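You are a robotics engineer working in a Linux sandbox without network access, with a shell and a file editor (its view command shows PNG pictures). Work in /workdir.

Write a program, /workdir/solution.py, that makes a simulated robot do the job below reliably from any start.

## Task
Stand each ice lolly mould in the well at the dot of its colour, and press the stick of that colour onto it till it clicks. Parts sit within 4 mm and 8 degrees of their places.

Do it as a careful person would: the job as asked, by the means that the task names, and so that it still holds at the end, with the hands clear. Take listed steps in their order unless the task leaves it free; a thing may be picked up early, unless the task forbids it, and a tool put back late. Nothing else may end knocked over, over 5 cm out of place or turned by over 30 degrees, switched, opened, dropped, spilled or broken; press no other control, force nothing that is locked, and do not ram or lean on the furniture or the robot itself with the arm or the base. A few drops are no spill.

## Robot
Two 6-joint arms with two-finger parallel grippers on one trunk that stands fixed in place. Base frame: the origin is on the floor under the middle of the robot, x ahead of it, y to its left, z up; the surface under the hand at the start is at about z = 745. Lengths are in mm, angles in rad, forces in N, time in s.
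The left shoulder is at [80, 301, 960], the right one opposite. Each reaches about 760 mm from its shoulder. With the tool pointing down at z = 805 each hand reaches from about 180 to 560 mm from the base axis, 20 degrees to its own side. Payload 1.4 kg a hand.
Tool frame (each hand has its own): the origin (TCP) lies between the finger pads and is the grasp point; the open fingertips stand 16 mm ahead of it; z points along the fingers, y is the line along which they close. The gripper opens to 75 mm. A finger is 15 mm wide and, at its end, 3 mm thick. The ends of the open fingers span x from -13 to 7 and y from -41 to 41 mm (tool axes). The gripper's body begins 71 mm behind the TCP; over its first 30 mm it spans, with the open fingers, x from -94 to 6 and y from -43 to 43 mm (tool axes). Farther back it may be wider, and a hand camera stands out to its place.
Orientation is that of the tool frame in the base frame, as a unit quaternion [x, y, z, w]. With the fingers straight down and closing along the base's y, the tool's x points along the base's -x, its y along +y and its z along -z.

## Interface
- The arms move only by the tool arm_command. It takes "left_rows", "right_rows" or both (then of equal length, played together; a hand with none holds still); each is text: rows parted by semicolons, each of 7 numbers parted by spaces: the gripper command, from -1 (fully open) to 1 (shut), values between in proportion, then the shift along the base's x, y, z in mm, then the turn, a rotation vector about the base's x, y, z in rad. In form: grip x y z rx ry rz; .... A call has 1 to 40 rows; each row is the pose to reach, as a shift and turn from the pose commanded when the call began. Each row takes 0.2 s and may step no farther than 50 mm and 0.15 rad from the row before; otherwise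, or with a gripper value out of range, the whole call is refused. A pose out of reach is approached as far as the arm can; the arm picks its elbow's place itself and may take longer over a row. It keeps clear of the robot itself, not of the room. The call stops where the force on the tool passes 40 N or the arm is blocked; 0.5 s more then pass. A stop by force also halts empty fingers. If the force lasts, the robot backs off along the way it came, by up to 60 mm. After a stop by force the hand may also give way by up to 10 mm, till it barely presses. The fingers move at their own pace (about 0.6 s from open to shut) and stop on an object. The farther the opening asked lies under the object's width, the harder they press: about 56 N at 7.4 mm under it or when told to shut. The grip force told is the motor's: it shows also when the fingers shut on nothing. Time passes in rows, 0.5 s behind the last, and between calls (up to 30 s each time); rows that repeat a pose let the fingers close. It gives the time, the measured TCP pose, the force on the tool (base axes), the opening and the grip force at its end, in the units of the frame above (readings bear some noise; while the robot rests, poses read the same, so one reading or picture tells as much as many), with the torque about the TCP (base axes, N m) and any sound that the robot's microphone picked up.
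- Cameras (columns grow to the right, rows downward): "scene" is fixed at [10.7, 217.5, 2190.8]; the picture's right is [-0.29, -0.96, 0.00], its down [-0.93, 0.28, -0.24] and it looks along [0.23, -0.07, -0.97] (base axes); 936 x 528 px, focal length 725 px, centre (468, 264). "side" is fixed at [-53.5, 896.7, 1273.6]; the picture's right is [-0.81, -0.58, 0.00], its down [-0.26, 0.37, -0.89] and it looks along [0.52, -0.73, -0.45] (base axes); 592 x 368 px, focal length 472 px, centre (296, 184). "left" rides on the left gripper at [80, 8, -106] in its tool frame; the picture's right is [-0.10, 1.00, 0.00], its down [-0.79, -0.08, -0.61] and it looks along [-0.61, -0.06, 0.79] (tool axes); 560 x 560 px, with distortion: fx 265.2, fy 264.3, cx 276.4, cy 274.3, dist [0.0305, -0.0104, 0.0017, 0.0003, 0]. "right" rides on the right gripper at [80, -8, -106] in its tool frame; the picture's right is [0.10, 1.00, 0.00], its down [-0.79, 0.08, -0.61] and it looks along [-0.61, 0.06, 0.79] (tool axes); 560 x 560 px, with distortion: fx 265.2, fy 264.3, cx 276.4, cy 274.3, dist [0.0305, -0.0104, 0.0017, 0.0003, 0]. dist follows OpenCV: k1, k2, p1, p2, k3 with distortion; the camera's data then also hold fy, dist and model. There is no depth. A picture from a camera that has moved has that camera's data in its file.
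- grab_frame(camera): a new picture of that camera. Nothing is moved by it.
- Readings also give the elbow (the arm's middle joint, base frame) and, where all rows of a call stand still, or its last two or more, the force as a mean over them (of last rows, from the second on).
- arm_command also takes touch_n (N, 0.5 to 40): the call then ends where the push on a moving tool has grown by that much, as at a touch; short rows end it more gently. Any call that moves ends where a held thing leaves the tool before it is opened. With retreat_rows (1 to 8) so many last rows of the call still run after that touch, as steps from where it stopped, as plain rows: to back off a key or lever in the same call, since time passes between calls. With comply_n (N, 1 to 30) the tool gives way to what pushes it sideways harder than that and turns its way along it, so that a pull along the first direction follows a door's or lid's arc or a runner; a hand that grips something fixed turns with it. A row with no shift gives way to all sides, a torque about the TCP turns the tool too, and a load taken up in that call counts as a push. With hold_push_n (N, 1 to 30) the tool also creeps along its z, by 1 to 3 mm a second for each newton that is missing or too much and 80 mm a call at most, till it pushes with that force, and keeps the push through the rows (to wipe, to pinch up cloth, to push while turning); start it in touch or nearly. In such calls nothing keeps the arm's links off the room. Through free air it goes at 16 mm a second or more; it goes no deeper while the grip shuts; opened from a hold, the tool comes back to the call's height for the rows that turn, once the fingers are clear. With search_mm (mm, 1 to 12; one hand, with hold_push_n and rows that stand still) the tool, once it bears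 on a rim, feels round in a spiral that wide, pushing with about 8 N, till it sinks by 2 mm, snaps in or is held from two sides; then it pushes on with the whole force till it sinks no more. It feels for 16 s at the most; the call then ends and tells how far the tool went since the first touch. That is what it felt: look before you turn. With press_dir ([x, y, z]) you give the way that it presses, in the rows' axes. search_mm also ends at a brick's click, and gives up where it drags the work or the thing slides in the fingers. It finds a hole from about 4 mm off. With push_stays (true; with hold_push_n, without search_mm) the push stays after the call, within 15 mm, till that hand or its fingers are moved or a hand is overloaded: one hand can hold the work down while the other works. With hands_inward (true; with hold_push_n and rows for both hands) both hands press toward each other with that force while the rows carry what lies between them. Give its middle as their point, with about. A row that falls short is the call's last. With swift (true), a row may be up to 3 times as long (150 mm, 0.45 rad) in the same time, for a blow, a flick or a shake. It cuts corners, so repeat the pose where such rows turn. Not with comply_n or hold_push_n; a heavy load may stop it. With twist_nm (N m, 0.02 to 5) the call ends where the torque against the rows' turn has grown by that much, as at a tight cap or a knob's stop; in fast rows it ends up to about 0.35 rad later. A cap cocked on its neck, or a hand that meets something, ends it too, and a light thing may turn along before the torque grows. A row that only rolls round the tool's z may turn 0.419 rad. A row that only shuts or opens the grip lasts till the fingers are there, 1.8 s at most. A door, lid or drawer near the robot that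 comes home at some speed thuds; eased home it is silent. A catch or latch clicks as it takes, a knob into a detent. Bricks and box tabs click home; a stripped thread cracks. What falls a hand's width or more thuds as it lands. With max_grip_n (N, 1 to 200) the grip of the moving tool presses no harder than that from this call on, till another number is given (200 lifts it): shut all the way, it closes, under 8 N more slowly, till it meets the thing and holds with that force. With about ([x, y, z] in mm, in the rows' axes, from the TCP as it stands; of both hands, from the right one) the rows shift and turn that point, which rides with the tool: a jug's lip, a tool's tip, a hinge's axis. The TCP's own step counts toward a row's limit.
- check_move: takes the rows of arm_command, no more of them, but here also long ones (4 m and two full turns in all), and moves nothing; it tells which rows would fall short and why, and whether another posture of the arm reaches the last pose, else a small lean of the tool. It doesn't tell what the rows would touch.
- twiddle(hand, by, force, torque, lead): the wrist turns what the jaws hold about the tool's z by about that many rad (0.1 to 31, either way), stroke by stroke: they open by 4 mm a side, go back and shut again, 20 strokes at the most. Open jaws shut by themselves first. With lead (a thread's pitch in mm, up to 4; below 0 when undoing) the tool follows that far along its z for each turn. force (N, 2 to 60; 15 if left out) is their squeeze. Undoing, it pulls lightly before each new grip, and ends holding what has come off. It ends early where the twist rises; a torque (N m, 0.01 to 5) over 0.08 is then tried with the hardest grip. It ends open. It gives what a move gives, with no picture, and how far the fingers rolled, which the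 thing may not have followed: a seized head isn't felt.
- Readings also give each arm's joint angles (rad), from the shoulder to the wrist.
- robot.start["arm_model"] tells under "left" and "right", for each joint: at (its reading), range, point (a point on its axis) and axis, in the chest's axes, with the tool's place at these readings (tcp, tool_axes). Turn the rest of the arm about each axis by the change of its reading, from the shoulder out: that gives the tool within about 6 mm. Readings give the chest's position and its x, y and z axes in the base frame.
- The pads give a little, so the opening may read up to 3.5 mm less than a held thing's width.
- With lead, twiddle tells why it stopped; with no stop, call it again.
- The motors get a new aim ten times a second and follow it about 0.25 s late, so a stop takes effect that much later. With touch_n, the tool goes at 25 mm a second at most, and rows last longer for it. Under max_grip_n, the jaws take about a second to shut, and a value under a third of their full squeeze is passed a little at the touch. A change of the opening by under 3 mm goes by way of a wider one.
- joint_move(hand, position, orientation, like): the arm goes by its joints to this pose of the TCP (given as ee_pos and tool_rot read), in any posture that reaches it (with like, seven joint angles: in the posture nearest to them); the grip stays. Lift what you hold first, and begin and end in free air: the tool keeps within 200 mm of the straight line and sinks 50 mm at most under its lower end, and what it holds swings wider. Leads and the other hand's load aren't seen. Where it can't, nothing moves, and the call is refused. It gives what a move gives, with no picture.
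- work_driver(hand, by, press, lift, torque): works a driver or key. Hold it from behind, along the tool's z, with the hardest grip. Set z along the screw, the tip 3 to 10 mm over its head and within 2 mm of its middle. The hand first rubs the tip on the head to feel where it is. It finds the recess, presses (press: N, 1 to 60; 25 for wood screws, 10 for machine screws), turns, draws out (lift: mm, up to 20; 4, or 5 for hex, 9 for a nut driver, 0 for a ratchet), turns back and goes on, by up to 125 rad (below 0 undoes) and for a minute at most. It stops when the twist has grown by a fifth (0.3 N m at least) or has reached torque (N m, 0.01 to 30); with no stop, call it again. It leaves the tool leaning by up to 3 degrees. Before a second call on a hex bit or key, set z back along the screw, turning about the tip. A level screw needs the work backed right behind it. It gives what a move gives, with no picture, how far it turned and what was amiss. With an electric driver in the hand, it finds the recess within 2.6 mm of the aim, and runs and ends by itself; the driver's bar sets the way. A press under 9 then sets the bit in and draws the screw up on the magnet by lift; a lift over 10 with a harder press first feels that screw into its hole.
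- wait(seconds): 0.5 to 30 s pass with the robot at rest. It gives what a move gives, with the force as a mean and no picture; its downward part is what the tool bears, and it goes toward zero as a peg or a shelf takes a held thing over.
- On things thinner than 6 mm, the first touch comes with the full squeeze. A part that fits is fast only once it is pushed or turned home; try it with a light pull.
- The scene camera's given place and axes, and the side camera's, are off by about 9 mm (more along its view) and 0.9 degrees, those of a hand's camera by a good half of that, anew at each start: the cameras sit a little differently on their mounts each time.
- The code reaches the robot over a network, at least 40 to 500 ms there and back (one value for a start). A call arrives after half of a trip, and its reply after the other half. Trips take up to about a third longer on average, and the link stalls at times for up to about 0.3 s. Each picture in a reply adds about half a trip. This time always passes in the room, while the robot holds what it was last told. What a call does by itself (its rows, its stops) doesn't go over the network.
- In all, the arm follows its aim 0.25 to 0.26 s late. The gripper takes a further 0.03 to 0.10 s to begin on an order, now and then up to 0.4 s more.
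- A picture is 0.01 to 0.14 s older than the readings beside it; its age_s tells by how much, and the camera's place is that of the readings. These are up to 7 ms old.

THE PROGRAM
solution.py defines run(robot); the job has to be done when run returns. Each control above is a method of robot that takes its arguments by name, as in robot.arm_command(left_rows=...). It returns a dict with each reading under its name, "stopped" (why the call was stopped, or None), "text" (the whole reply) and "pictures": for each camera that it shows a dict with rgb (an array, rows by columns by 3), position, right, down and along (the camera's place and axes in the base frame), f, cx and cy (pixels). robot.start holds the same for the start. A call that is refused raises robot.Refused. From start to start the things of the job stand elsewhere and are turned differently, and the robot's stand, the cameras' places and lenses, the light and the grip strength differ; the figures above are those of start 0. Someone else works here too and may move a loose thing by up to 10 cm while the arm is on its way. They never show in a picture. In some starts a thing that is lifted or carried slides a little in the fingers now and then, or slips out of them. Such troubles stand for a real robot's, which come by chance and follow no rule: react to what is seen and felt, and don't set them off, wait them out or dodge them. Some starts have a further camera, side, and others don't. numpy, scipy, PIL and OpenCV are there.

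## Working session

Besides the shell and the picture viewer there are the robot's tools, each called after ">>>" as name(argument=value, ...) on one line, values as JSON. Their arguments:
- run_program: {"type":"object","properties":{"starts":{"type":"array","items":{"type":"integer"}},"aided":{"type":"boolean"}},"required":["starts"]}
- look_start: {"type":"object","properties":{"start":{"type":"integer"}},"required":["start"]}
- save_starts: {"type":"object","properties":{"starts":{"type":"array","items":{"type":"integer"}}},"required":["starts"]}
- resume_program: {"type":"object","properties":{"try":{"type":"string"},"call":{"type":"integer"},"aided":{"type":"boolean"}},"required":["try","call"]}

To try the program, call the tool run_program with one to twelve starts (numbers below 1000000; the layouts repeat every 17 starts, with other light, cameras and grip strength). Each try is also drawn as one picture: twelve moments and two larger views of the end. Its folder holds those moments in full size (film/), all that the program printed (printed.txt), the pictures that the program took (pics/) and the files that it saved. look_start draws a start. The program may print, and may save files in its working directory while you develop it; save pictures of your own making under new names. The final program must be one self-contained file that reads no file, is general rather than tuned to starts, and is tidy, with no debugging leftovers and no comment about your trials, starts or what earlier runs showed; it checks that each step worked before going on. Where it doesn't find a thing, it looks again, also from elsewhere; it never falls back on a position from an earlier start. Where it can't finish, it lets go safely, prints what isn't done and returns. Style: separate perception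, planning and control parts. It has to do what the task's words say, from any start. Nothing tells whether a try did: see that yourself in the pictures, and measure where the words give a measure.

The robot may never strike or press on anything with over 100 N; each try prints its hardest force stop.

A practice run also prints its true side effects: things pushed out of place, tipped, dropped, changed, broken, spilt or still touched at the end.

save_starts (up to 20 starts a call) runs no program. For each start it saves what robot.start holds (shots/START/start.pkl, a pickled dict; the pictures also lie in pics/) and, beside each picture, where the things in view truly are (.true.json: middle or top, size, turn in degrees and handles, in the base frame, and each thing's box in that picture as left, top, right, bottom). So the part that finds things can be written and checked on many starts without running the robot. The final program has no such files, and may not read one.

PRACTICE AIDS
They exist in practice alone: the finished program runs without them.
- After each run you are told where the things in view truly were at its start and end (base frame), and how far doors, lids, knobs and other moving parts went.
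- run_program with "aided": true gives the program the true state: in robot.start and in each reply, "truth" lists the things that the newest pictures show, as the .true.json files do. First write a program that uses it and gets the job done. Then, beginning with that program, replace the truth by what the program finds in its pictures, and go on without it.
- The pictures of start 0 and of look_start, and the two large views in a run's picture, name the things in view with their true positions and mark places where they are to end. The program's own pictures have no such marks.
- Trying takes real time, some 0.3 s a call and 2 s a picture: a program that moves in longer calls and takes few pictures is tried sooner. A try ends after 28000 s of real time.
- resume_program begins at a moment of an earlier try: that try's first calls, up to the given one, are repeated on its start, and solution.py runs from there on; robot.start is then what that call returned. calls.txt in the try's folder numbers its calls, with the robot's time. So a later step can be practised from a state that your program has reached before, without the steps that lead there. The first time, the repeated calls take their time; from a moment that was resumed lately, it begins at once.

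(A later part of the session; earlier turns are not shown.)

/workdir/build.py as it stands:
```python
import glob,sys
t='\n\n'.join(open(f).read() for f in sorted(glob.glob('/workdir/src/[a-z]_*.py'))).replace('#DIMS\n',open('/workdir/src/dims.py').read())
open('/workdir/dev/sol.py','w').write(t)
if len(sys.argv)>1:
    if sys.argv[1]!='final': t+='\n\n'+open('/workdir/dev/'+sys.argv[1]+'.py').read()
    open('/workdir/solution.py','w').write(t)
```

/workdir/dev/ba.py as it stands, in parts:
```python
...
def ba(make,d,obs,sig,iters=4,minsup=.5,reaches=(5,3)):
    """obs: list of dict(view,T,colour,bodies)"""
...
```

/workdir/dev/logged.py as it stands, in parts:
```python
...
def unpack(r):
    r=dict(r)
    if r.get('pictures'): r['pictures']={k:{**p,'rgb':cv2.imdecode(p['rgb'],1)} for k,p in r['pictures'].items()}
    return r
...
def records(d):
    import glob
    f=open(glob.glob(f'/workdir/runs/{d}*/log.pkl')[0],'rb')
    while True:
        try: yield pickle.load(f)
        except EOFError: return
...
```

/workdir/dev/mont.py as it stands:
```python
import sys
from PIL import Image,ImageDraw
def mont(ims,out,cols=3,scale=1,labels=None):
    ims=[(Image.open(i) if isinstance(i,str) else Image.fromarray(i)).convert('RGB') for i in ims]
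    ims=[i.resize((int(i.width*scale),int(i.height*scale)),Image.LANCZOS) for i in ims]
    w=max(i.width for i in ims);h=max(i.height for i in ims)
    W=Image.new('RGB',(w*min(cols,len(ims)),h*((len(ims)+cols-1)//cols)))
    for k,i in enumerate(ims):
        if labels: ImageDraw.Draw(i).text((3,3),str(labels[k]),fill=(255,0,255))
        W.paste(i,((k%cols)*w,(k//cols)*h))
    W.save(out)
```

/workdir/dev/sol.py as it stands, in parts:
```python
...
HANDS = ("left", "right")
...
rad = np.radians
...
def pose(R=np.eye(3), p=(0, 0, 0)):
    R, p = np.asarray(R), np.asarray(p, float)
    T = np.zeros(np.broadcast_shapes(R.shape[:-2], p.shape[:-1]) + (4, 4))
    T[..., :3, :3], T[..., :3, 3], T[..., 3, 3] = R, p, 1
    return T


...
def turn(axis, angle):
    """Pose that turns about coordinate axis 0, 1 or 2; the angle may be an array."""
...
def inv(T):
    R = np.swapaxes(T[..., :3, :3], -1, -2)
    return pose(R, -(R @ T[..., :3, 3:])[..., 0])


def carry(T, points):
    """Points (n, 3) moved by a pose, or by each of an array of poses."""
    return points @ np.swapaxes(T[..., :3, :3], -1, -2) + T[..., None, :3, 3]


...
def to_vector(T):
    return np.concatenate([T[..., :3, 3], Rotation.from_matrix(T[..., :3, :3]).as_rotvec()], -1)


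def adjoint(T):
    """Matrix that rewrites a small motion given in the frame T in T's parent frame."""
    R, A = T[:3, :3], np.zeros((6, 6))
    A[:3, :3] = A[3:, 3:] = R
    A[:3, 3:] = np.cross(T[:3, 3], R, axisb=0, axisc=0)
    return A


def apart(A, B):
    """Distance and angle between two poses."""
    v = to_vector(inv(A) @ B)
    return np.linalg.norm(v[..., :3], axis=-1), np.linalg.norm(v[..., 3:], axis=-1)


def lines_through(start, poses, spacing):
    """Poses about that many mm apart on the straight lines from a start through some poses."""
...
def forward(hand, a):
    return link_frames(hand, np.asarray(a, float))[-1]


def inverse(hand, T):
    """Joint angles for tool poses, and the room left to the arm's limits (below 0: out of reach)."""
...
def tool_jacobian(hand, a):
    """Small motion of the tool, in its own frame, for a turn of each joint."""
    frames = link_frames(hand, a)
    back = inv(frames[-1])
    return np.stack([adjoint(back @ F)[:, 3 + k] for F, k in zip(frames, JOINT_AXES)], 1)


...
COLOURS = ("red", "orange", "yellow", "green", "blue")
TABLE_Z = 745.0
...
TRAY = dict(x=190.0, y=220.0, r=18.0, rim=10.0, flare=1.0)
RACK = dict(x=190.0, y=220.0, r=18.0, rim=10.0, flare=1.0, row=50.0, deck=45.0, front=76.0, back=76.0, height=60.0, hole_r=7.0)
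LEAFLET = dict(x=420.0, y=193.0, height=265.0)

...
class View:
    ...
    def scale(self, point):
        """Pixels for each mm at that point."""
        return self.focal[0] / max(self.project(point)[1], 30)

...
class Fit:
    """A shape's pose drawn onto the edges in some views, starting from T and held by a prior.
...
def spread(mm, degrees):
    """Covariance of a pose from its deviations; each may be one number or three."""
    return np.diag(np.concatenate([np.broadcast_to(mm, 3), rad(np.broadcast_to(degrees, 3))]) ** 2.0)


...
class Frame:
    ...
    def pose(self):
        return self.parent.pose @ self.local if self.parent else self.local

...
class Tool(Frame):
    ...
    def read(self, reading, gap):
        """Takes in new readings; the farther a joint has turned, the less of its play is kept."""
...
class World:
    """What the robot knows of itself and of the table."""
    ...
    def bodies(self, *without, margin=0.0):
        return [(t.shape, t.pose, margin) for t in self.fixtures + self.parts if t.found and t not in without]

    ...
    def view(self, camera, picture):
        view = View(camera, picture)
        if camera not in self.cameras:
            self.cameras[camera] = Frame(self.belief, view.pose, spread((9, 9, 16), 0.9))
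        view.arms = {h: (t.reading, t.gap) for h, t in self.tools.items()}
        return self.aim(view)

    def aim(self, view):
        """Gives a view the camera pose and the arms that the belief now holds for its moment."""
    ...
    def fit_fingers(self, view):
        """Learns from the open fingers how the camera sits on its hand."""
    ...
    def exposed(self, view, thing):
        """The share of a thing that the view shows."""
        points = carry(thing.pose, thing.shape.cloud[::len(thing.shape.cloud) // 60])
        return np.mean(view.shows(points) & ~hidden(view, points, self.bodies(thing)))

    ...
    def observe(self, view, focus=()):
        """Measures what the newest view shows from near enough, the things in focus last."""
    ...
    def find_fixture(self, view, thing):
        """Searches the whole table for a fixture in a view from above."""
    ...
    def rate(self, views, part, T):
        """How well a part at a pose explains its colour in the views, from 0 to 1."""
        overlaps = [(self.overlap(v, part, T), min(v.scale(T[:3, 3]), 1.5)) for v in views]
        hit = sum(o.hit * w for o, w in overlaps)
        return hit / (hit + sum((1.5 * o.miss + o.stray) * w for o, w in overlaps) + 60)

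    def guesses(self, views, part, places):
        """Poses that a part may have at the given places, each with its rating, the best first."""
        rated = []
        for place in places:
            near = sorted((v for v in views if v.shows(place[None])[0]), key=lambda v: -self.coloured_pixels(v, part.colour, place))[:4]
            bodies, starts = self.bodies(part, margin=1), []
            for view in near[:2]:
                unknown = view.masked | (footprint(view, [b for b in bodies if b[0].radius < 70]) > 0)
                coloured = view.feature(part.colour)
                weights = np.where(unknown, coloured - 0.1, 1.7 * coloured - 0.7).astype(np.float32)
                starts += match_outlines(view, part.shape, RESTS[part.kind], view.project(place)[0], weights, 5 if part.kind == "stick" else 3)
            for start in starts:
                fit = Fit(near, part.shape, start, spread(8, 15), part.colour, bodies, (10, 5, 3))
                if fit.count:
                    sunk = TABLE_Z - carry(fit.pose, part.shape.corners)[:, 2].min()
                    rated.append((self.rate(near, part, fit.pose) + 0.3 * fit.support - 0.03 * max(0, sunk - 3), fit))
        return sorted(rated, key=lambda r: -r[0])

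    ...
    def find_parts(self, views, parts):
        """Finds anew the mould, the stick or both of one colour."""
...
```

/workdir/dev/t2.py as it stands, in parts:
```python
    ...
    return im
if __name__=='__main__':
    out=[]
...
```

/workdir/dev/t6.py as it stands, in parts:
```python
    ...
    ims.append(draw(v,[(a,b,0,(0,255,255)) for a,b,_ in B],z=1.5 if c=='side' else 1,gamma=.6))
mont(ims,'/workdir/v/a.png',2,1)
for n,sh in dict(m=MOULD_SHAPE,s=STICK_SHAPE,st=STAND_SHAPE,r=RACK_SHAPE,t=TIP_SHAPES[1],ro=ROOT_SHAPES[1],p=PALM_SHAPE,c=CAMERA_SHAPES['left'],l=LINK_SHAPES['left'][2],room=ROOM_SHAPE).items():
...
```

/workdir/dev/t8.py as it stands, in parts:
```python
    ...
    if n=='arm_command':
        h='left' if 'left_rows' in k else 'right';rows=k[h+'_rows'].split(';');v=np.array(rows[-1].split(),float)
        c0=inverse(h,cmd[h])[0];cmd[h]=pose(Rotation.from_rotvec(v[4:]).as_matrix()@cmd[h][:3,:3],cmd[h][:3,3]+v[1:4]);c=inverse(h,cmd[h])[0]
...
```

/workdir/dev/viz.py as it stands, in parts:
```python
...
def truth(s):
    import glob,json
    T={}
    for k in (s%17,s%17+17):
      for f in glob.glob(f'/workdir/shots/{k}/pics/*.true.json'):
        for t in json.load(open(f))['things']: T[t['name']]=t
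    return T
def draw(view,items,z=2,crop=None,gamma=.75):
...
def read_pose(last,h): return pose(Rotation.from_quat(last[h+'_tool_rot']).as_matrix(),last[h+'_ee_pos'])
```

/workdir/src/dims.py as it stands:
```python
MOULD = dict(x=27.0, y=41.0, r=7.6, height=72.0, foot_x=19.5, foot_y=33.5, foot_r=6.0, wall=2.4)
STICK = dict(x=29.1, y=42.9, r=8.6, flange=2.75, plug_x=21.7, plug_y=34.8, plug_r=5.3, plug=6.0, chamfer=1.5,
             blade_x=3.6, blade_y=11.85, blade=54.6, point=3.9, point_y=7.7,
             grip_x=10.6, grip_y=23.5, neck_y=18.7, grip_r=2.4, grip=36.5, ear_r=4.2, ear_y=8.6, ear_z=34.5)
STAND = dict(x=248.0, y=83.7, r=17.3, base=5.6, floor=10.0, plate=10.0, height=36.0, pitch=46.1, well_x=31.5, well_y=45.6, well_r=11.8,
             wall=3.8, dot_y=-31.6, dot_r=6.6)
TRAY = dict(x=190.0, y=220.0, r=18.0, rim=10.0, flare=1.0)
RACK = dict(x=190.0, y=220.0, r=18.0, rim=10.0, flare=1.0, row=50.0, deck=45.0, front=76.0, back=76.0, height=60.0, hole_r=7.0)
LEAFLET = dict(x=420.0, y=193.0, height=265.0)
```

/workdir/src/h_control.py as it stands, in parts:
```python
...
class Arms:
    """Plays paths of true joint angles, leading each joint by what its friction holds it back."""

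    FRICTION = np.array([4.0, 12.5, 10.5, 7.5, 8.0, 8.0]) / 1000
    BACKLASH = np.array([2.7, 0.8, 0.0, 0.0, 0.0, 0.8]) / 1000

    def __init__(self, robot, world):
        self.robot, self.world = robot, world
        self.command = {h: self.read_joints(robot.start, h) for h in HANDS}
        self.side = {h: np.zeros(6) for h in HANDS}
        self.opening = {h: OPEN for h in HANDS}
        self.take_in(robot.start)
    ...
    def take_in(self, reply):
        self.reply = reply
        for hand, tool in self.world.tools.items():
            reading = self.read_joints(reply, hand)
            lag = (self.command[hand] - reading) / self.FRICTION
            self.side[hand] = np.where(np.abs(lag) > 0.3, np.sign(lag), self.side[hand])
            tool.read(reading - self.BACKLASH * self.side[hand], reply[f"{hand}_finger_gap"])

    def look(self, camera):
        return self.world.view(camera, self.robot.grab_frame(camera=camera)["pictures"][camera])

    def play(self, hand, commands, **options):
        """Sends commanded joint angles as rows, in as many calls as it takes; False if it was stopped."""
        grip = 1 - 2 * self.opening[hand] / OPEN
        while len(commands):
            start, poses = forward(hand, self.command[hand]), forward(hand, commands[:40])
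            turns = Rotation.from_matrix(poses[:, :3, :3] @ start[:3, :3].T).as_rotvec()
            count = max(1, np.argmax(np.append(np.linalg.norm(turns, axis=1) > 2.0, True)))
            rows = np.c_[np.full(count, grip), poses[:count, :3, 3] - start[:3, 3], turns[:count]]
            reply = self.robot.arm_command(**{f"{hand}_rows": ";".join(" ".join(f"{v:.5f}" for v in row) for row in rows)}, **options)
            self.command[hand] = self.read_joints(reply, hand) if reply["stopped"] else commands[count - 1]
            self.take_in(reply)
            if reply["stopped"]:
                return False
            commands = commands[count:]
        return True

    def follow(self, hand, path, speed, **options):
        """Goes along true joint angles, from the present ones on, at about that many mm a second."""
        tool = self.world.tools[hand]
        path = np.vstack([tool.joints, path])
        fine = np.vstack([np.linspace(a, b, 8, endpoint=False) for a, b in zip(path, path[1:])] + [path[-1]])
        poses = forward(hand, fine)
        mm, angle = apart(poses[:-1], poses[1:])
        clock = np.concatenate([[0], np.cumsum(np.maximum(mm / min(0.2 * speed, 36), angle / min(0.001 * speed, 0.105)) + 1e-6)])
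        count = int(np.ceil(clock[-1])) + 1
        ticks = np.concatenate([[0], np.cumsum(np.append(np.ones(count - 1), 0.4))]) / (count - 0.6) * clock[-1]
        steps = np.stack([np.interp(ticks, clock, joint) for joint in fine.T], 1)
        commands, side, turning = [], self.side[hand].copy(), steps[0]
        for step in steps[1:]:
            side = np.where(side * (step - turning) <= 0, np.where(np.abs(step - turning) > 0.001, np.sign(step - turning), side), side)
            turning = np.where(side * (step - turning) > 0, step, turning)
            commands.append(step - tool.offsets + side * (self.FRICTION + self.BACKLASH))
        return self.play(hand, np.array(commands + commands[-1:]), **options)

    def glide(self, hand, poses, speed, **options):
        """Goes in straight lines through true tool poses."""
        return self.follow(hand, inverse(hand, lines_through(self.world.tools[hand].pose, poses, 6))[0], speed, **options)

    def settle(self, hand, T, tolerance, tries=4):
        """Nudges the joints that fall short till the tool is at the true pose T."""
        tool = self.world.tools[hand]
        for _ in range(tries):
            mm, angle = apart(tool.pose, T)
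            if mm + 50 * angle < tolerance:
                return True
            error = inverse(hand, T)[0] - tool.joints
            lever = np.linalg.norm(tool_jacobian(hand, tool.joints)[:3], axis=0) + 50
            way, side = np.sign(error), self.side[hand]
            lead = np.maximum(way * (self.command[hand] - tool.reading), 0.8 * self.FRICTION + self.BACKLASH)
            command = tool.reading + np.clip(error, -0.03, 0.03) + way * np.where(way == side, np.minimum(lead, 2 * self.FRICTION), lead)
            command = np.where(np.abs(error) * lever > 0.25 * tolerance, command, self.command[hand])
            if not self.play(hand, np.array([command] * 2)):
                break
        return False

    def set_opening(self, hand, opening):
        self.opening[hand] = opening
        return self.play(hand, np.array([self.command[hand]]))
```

```bash
cd /workdir; python3 - <<'E'
s=open('src/h_control.py').read()
a=s.index('    def follow(');b=s.index('    def set_opening')
s=s[:a]+'''    def follow(self, hand, path, speed, **options):
        """Goes along true joint angles, from the present ones on, at about that many mm a second."""
        tool = self.world.tools[hand]
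        path = np.vstack([tool.joints, path])
        fine = np.vstack([np.linspace(a, b, 8, endpoint=False) for a, b in zip(path, path[1:])] + [path[-1]])
        poses = forward(hand, fine)
        mm, angle = apart(poses[:-1], poses[1:])
        clock = np.cumsum(np.append(0, np.maximum(mm / min(0.2 * speed, 34), angle / min(0.001 * speed, 0.095)) + 1e-6))
        ticks = np.cumsum([0] + [1] * int(np.ceil(clock[-1])) + [0.4])
        steps = np.stack([np.interp(ticks / ticks[-1] * clock[-1], clock, joint) for joint in fine.T], 1)
        moving = np.ptp(steps, axis=0) > 0.002
        lead = np.sign(np.diff(steps, axis=0)) * (self.FRICTION + self.BACKLASH)
        commands = np.where(moving, steps[1:] + lead, tool.joints) - tool.offsets
        return self.play(hand, np.vstack([commands, commands[-1]]), **options)

    def glide(self, hand, poses, speed, **options):
        """Goes in straight lines through true tool poses."""
        return self.follow(hand, inverse(hand, lines_through(self.world.tools[hand].pose, poses, 6))[0], speed, **options)

    def settle(self, hand, T, tolerance, point=np.eye(4), height_weight=1.0, tries=5):
        """Nudges the tool till a frame that rides on it is where the true tool pose T would put it.

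        A joint that starts to move lands a little off, so only those move that are worth it.
        """
        tool = self.world.tools[hand]
        subsets = np.array(list(itertools.product((0, 1), repeat=6)))
        for attempt in range(tries + 1):
            here = tool.pose @ point
            weights = np.diag([1, 1, height_weight, 35, 35, 35]) @ adjoint(pose(here[:3, :3]))
            error = weights @ to_vector(inv(here) @ T @ point)
            if np.linalg.norm(error) < tolerance or attempt == tries:
                break
            J = (weights @ adjoint(inv(point)) @ tool_jacobian(hand, tool.joints)) * subsets[:, None]
            turns = np.linalg.solve(J.transpose(0, 2, 1) @ J + 30 * np.eye(6), (error @ J)[..., None])
            expected = ((error - (J @ turns)[..., 0]) ** 2).sum(1) + ((J * self.SCATTER) ** 2).sum((1, 2))
            turn_by = np.clip(turns[expected[1:].argmin() + 1, :, 0], -0.04, 0.04)
            way = np.sign(turn_by)
            lead = way * (self.FRICTION + self.BACKLASH) * np.where(way == self.side[hand], 1, 0.85)
            lead = np.where(way * (self.command[hand] - tool.reading) > np.abs(lead), self.command[hand] - tool.reading, lead)
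            if not self.play(hand, np.linspace(self.command[hand], tool.reading + turn_by + lead, 4)[1:]):
                break
        return np.linalg.norm(error)

'''+s[b:]
s=s.replace("FRICTION = np.array([4.0, 12.5, 10.5, 7.5, 8.0, 8.0]) / 1000","FRICTION = np.array([4.0, 11.0, 7.5, 6.5, 6.5, 6.0]) / 1000\n    SCATTER = np.array([1.8, 3.0, 3.0, 2.5, 2.5, 2.5]) / 1000")
open('src/h_control.py','w').write(s)
E
python3 build.py; cd dev; cat > t9.py <<'E'
from viz import *
from logged import *
def feed(d):
    it=records(d);start=unpack(next(it)[2])
    class R: pass
    R.start=start;w=World();arms=Arms(R,w);cmd={h:read_pose(start,h) for h in HANDS}
    def gen():
        for n,k,r in it:
            if n=='arm_command':
                h='left' if 'left_rows' in k else 'right';v=np.array(k[h+'_rows'].split(';')[-1].split(),float)
                cmd[h]=pose(Rotation.from_rotvec(v[4:]).as_matrix()@cmd[h][:3,:3],cmd[h][:3,3]+v[1:4]);arms.command[h]=inverse(h,cmd[h])[0];arms.take_in(r)
            elif n=='grab_frame': yield w.view(k['camera'],unpack(r)['pictures'][k['camera']])
    return w,start,gen()
def report(w,tr):
    for t in w.fixtures+w.parts:
        n=[k for k in tr if {'tray':'teal','rack':'grey'}.get(t.kind,t.kind) in k and (t.colour or '') in k]
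        if not t.found: print('  ',t,'NOT FOUND');continue
        if not n: continue
        q=tr[n[0]];T=t.pose;c=carry(T,np.array([[0,0,-9. if t.kind=='stick' else q['size'][2]/2]]))[0] if t.kind!='leaflet' else carry(T,np.array([[0,96.5,132.5]]))[0]
        print('  %-13s'%t,'d',(c-q['centre']).round(1),'tilt %.0f/%d'%(np.degrees(np.arccos(T[2,2])),q['tilt']),'yaw %.0f/%.0f'%(np.degrees(np.arctan2(T[1,0],T[0,0])),q['yaw']),'r %.2f'%getattr(t,'rating',0))
if __name__=='__main__':
    s=int(sys.argv[1]);w,start,G=feed(f'007_start{s}');t0=time.time();V=[];ims=[]
    for h in HANDS: print(w.fit_fingers(w.view(h,start['pictures'][h])),end=' ')
    for v in G:
        if v.camera=='scene': print([w.find_fixture(v,t) for t in (w.tray,w.leaflet,w.stand,w.rack)],time.time()-t0)
        else:
            if v.camera in HANDS: w.fit_fingers(v)
            print(v.camera,{str(k):x for k,x in w.observe(v).items()},'%.1f'%(time.time()-t0))
        V.append(v)
    for v in V: w.aim(v)
    for c in COLOURS: w.find_parts(V,[w.moulds[c],w.sticks[c]])
    print(time.time()-t0);report(w,truth(s));print(w.dots.round(1))
    for h in HANDS: print(h,w.tools[h].errors[:6]*1e3,np.sqrt(np.diag(w.belief.P)[w.tools[h].slot][:6])*1e3)
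    for v in V:
        im=draw(v,[(t.shape,t.pose,w.bodies(t)) for t in w.fixtures+w.parts if t.found],z=1 if v.camera=='scene' else 1.5,gamma=.8);ims.append(im[:530,:930])
    mont([ims[i] for i in(0,1,3,4,7,8)],'/workdir/v/a.png',2)
E
python3 t9.py 15
```

```text
True True [True, True, True, True] 2.39949107170105
side {'stand': True, 'tray': True, 'rack': True, 'leaflet': True} 2.6
left {'stand': True, 'tray': True, 'rack': None, 'leaflet': True} 2.7
left {'stand': True, 'tray': True, 'rack': True, 'leaflet': True} 2.9
left {'stand': True, 'tray': True, 'rack': True, 'leaflet': True} 3.0
left {'stand': True, 'tray': None, 'rack': True, 'leaflet': True} 3.1
right {'rack': True, 'leaflet': True} 3.3
right {'stand': True, 'rack': True, 'leaflet': True} 3.4
right {'stand': True, 'tray': None, 'rack': True, 'leaflet': True} 3.5
right {'stand': True, 'tray': True, 'rack': True, 'leaflet': True} 3.6
19.829798698425293
  stand         d [-11.1  10.2  -0.2] tilt 0/0 yaw -80/-82 r 0.00
  tray          d [-17.1  12.1  -0. ] tilt 0/0 yaw -88/-90 r 0.00
  rack          d [-4.1  9.4  0. ] tilt 0/0 yaw -88/-90 r 0.00
  red mould     d [-16.8  12.9  -5. ] tilt 3/0 yaw 38/-145 r 1.14
  orange mould  d [-18.5   5.7   2.4] tilt 1/0 yaw 93/-89 r 1.15
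  yellow mould  d [-15.7  11.9  -1.2] tilt 1/0 yaw 94/-88 r 1.10
  green mould   d [-17.5   9.4   0.6] tilt 0/0 yaw 10/-172 r 1.18
  blue mould    d [-22.2   9.9   0.8] tilt 1/0 yaw 73/69 r 1.11
  red stick     d [-3.3  7.8  0.9] tilt 1/0 yaw 92/-90 r 1.17
  orange stick  d [-4.9 16.2 -1.8] tilt 105/106 yaw -170/3 r 1.20
  yellow stick  d [-1.7  5.8  1.6] tilt 5/5 yaw 58/58 r 1.15
  green stick   d [-8.2  8.1  0.2] tilt 125/126 yaw -29/-30 r 1.14
  blue stick    d [-8.9 14.3  2.4] tilt 107/106 yaw -97/-7 r 0.94
[[3.9 0.  0.  0.  0. ]
 [0.  4.8 0.  0.  0. ]
 [0.  0.  5.4 0.  0. ]
 [0.  0.  0.6 6.2 1.6]
 [0.  0.  0.  0.  4.5]]
left [ 45.91   8.28  -0.77  60.62 -50.07  -4.99] [ 4.89  7.01 10.21  6.6   3.1   4.86]
right [ 28.31  11.3  -21.48  19.02 -29.9   29.39] [ 4.03  7.76 12.18  7.94  3.6   5.8 ]
```

View /workdir/v/a.png

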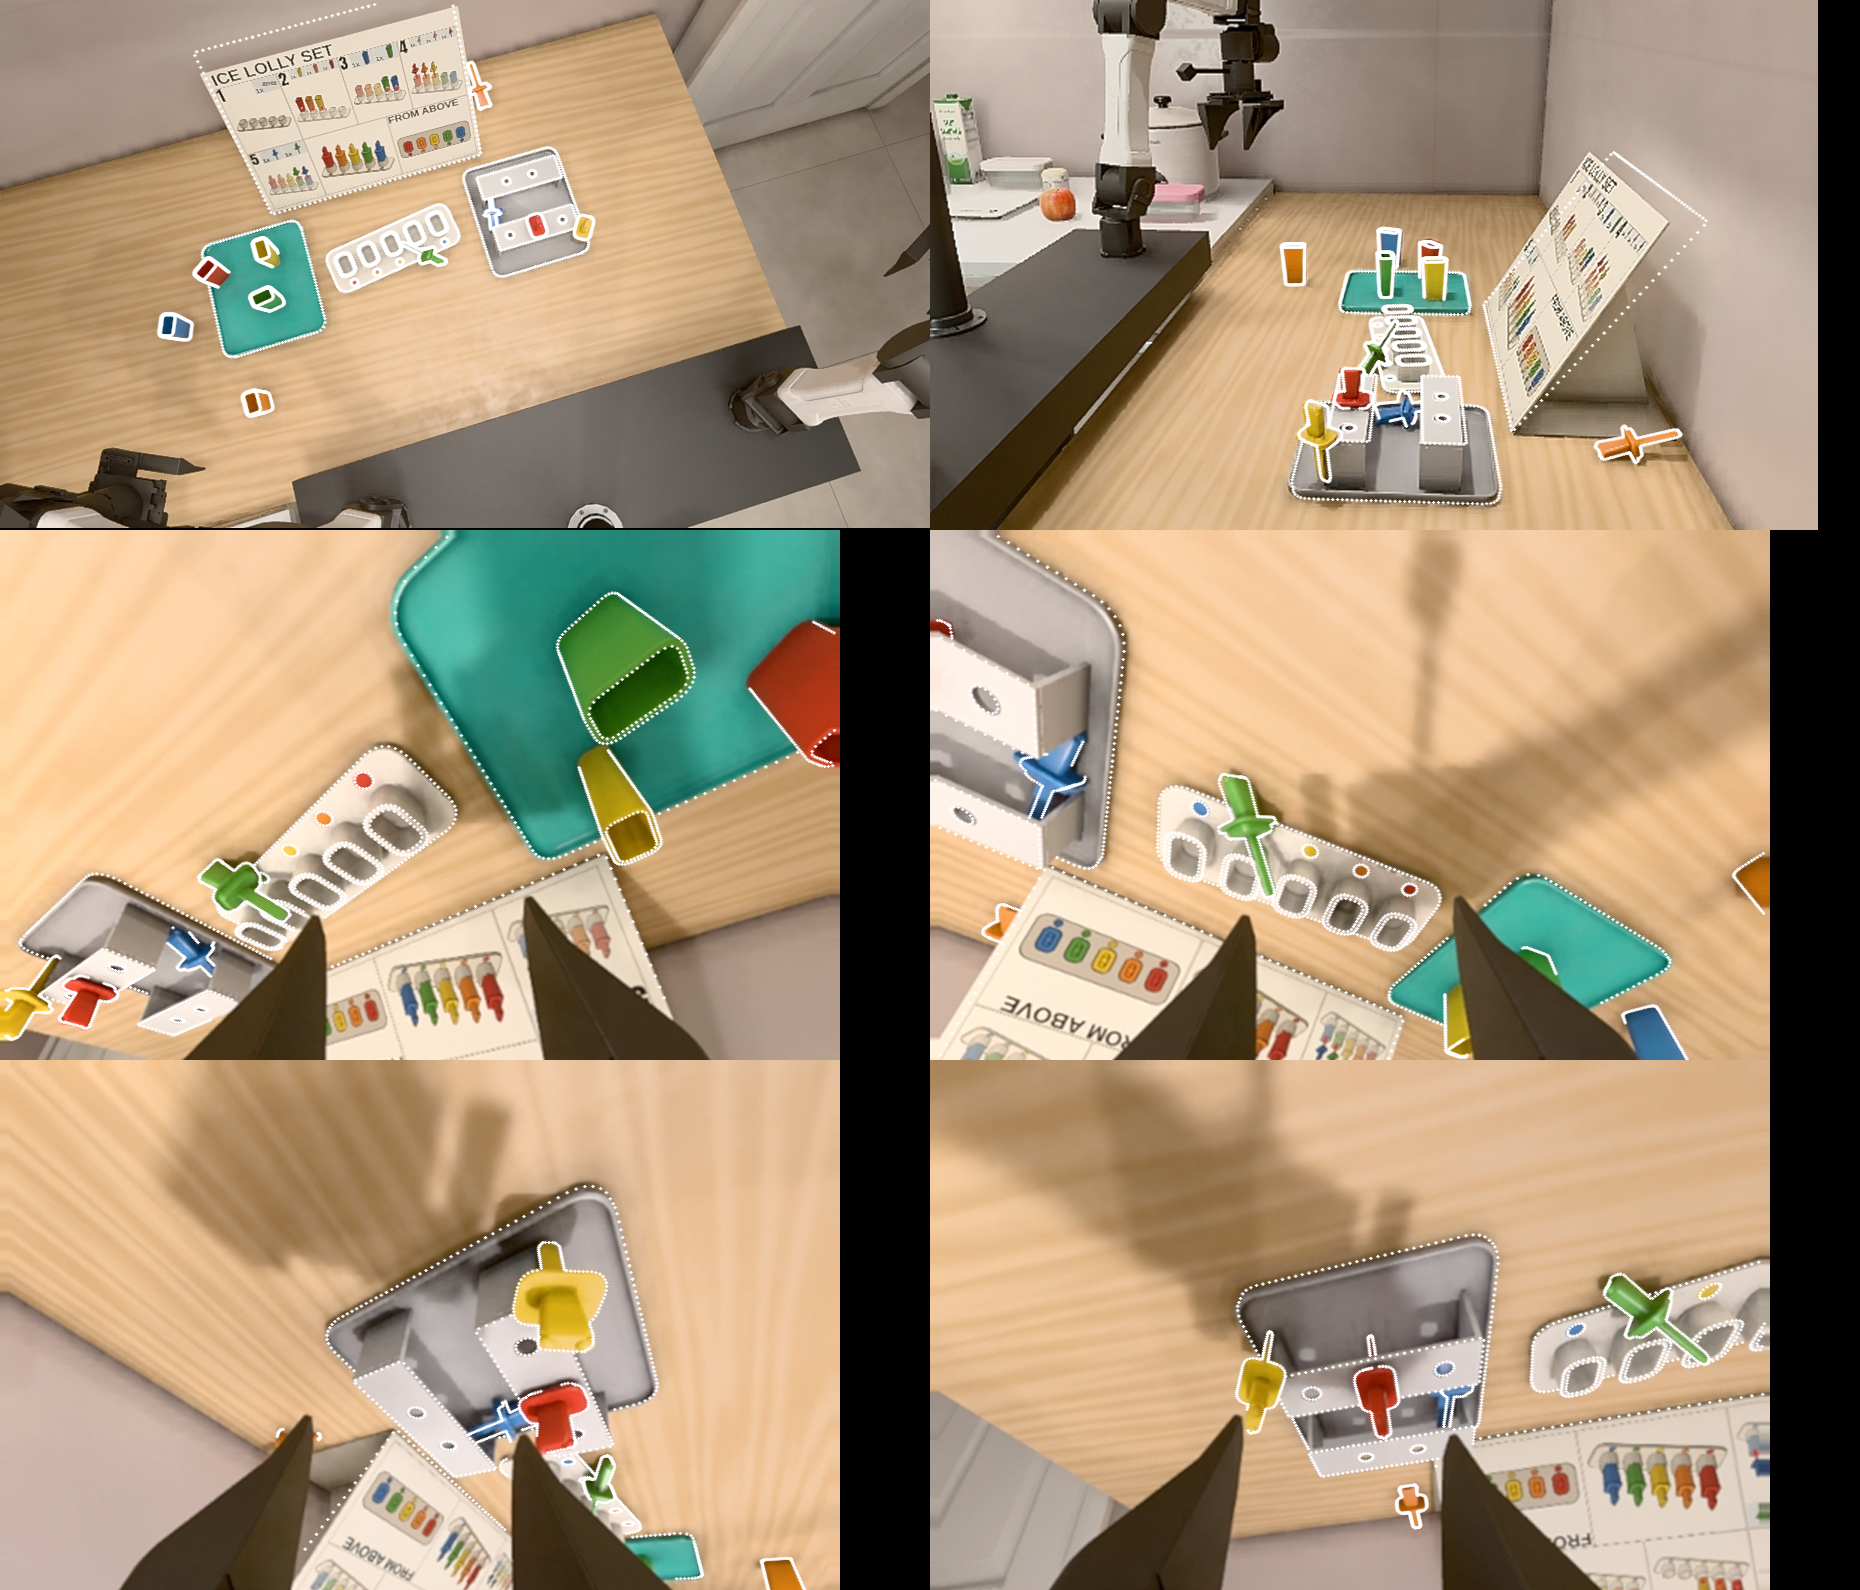

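```bash
cd /workdir; python3 - <<'E'
s=open('src/dims.py').read()
s=s.replace("LEAFLET = dict(x=420.0, y=193.0,","LEAFLET = dict(x=420.0, y=160.0,")
open('src/dims.py','w').write(s)
s=open('src/e_world.py').read()
old=s[s.index("            for start in starts:\n                fit = Fit(near"):s.index("        return sorted(rated, key=lambda r: -r[0])")]
s=s.replace(old,'''
            def refine(start):
                fit = Fit(near, part.shape, start, spread(8, 15), part.colour, bodies, (10, 5, 3))
                sunk = TABLE_Z - carry(fit.pose, part.shape.corners)[:, 2].min()
                return self.rate(near, part, fit.pose) + 0.3 * fit.support - 0.03 * max(0, sunk - 3) if fit.count else 0, fit

            here = sorted(map(refine, starts), key=lambda r: -r[0])
            if here and 0.5 < here[0][0] < 1.15:
                flips = (np.eye(4), turn(0, np.pi)) if part.kind == "stick" else (np.eye(4),)
                here += [refine(here[0][1].pose @ flip @ turn(2, rad(roll))) for flip in flips for roll in (0, 45, 90, 135)]
            rated += here
''')
open('src/e_world.py','w').write(s)
E
python3 build.py; cd dev; cat > t10.py <<'E'
from t9 import *
from ba import ba
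import sol
O={k:[] for k in('leaflet','rack','tray','stand','stick','mould')}
for s in (1,6,7,15):
    w,start,G=feed(f'007_start{s}');V=[]
    for h in HANDS: w.fit_fingers(w.view(h,start['pictures'][h]))
    for v in G:
        if v.camera=='scene': [w.find_fixture(v,t) for t in (w.tray,w.leaflet,w.stand,w.rack)]
        else:
            if v.camera in HANDS: w.fit_fingers(v)
            T0=w.stand.pose.copy();C0=v.pose.copy();seen=w.observe(v)
            if seen.get(w.stand): print(v.camera,'innov',(to_vector(inv(inv(C0)@T0)@inv(v.pose)@w.stand.pose)*[1,1,1,57,57,57]).round(1),end='; ')
        V.append(v)
    for v in V: w.aim(v)
    for c in COLOURS: w.find_parts(V,[w.moulds[c],w.sticks[c]])
    print();report(w,truth(s))
    for v in V:
        for t in w.fixtures+w.parts:
            if t.found and w.exposed(v,t)>.3 and (v.camera in HANDS and v.scale(t.centre)>(.9 if t.colour else .5) or t.kind=='leaflet'): O[t.kind].append(dict(view=v,T=t.pose,colour=t.colour,bodies=w.bodies(t,margin=2)))
ba(make_leaflet,LEAFLET,O['leaflet'],dict(x=0,y=20,height=0),reaches=(8,5,3),iters=8,minsup=.4)
ba(make_tray,TRAY,O['tray'],dict(x=1,y=1));ba(make_rack,RACK,O['rack'],dict(x=1,y=1,height=.5))
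E
python3 t10.py
```

```text
side innov [  3.6   1.1 -11.    0.4   0.5  -0.1]; left innov [-17.8  -9.4 -10.1   0.6   2.1  -1.3]; left innov [ 1.2 -3.5  0.7 -0.1 -0.2 -0. ]; left innov [-0.6 -0.4 -0.6 -0.2 -0.1  0. ]; left innov [ 1.5 -1.2  0.2 -0.1 -0.3  0. ]; right innov [-2.4  2.9  6.   0.7  0.  -0.4]; right innov [ 5.2 -0.6  1.4  0.  -0.5 -0.3]; right innov [-0.1  2.2  2.5  0.4  0.2 -0. ]; 
  stand         d [-1.8 -0.6 -0.1] tilt 0/0 yaw -50/-50 r 0.00
  tray          d [-1.1 -0.1  0. ] tilt 0/0 yaw 91/-90 r 0.00
  rack          d [-1.3 -2.1 -0. ] tilt 0/0 yaw -90/-90 r 0.00
  red mould     d [-0.5  1.  -1.3] tilt 1/0 yaw 3/178 r 1.15
  orange mould  d [-0.8  3.4 -3. ] tilt 1/0 yaw 14/13 r 1.19
  yellow mould  d [-1.   0.2 -0.9] tilt 0/0 yaw 80/79 r 1.19
  green mould   d [-1.6  1.5  0.1] tilt 1/0 yaw 44/-137 r 1.16
  blue mould    d [-2.2  1.2 -0.7] tilt 2/0 yaw 148/-33 r 1.06
  red stick     d [-1.  -3.1  0.1] tilt 93/93 yaw -66/1 r 1.10
  orange stick  d [ 0.6 -0.9  0.2] tilt 103/106 yaw -94/-61 r 1.11
  yellow stick  d [ 0.8 -3.1 -0.3] tilt 105/106 yaw -36/176 r 1.20
  green stick   d [-0.3 -1.6 -0.1] tilt 106/106 yaw 132/124 r 1.22
  blue stick    d [ 0.1 -1.1 -1.1] tilt 0/0 yaw 90/-90 r 1.15
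side innov [14.5 -6.7 -6.5  0.   0.2  0.3]; left innov [  7.2   0.6 -13.9  -1.2   3.    0.3]; left innov [-1.2  3.   0.  -0.1  0.1  0.1]; left innov [-1.4  0.2 -1.1 -0.3 -0.1  0.1]; left innov [ 1.4 -0.3  0.6 -0.  -0.3  0. ]; right innov [-1.   3.3  5.9  0.6 -0.  -0.5]; right innov [ 0.1 -1.3  0.  -0.1  0.  -0.1]; right innov [ 0.3  1.5  3.6  0.4  0.1 -0.1]; 
  stand         d [ 9.  -1.6 -0.1] tilt 0/0 yaw -43/-44 r 0.00
  tray          d [ 9.3 -0.4  0. ] tilt 0/0 yaw -90/-90 r 0.00
  rack          d [ 9.2 -2.4  0.1] tilt 0/0 yaw -90/-90 r 0.00
  red mould     d [ 8.4 -0.3 -0.5] tilt 1/0 yaw 108/-76 r 1.10
  orange mould  d [ 7.1 -1.1 -1.8] tilt 1/0 yaw -153/-151 r 1.14
  yellow mould  d [ 9.  -1.1  0.1] tilt 1/0 yaw 19/21 r 1.17
  green mould   d [ 8.2 -1.9  1.7] tilt 0/0 yaw 133/-45 r 1.12
  blue mould    d [ 7.8 -1.3 -0.2] tilt 1/0 yaw 89/-93 r 1.17
  red stick     d [ 9.  -2.6  1.9] tilt 107/106 yaw -155/-140 r 1.13
  orange stick  d [12.1 -2.9 -2.5] tilt 5/5 yaw 28/24 r 1.22
  yellow stick  d [10.6 -3.3 -2.5] tilt 108/108 yaw -116/-118 r 1.17
  green stick   d [ 9.2 -1.8  1.4] tilt 90/91 yaw 138/40 r 1.17
  blue stick    d [-34.5 -13.3   0.9] tilt 92/106 yaw 89/30 r 0.82
side innov [-11.1  15.    8.9   0.3   0.4  -0.2]; left innov [ 4.  16.9 -1.2  1.  -0.3  2. ]; left innov [-1.6 -2.6  0.3 -0.2 -0.  -0.1]; left innov [-3.   0.9 -1.2 -0.2  0.3  0. ]; left innov [ 0.9 -1.8 -0.5 -0.1 -0.2 -0. ]; right innov [-2.1  1.8  4.7  0.3  0.2 -0.4]; right innov [ 2.2 -1.8 -0.1 -0.1 -0.1 -0.2]; right innov [-1.2  0.7  3.   0.3  0.1  0. ]; 
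  stand         d [-3.4  1.2 -0.1] tilt 0/0 yaw -35/-35 r 0.00
  tray          d [-2.6  2.1 -0. ] tilt 0/0 yaw -90/-90 r 0.00
  red mould     d [-2.8  2.2  0.2] tilt 1/0 yaw 55/-126 r 1.07
  orange mould  d [-3.6  2.1  1.9] tilt 1/0 yaw -165/-166 r 0.82
  yellow mould  d [-1.8  2.  -0.5] tilt 0/0 yaw 91/-88 r 1.19
  green mould   d [-3.9  1.5  1.3] tilt 0/0 yaw 98/-81 r 1.17
  blue mould    d [-4.1  2.5  3.1] tilt 1/0 yaw 15/-164 r 1.07
  red stick     d [-3.  -0.2  0.3] tilt 106/106 yaw -90/-85 r 1.16
  orange stick  d [-0.9 -1.4 -1.7] tilt 106/106 yaw -76/-70 r 1.20
  yellow stick  d [-0.5 -0.6 -3.3] tilt 79/79 yaw 71/-105 r 1.21
  green stick   d [-2.4  0.9 -1.2] tilt 91/91 yaw -167/-86 r 1.23
  blue stick    d [-2.2  0.6 -1.9] tilt 102/101 yaw 109/107 r 1.11
side innov [-7.9 -3.9 -0.7  0.2 -0.   0.4]; left innov [-15.8   4.5 -14.7   2.3   3.7  -0.4]; left innov [ 3.4 -1.9  1.9  0.3 -0.3  0.1]; left innov [-2.1 -0.2  0.2  0.  -0.   0.2]; left innov [ 1.7  0.8  1.3  0.2 -0.3  0.1]; right innov [ 8.3  4.1  1.5  0.1  0.  -0.1]; right innov [ 7.5  1.5 -2.2 -0.3 -0.4 -0.2]; right innov [-0.1  1.7  1.9  0.2  0.2  0. ]; 
  stand         d [-11.   10.5  -0.1] tilt 0/0 yaw -80/-82 r 0.00
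  tray          d [-17.1  12.3  -0. ] tilt 0/0 yaw -88/-90 r 0.00
  rack          d [-3.9  9.7  0. ] tilt 0/0 yaw -88/-90 r 0.00
  red mould     d [-16.7  13.2  -4.2] tilt 2/0 yaw 38/-145 r 1.15
  orange mould  d [-18.6   5.9   2.4] tilt 1/0 yaw 93/-89 r 1.15
  yellow mould  d [-15.9  12.2  -1. ] tilt 1/0 yaw 94/-88 r 1.09
  green mould   d [-15.   16.1  -0.8] tilt 8/0 yaw -172/-172 r 1.19
  blue mould    d [-22.4  10.2   0.9] tilt 1/0 yaw 73/69 r 1.11
  red stick     d [-3.1  8.1  0.8] tilt 1/0 yaw 92/-90 r 1.16
  orange stick  d [-4.7 16.9 -0.9] tilt 106/106 yaw 1/3 r 1.21
  yellow stick  d [-1.4  6.   1.5] tilt 5/5 yaw 58/58 r 1.15
  green stick   d [-8.2  8.3  0.3] tilt 125/126 yaw -29/-30 r 1.14
  blue stick    d [-4.8 10.4 -0.1] tilt 105/106 yaw 170/-7 r 1.16
23 sup 0.74 rms 0.16 {'x': 420.0, 'y': 148.0, 'height': 265.0}
11 sup 0.97 rms 0.27 {'x': 189.29, 'y': 220.6, 'r': 16.33, 'rim': 6.05, 'flare': -0.3}
28 sup 0.82 rms 0.51 {'x': 189.83, 'y': 222.88, 'r': 19.69, 'rim': 6.13, 'flare': 1.56, 'row': 50.21, 'deck': 46.59, 'front': 76.09, 'back': 76.07, 'height': 56.16, 'hole_r': 7.08}
```

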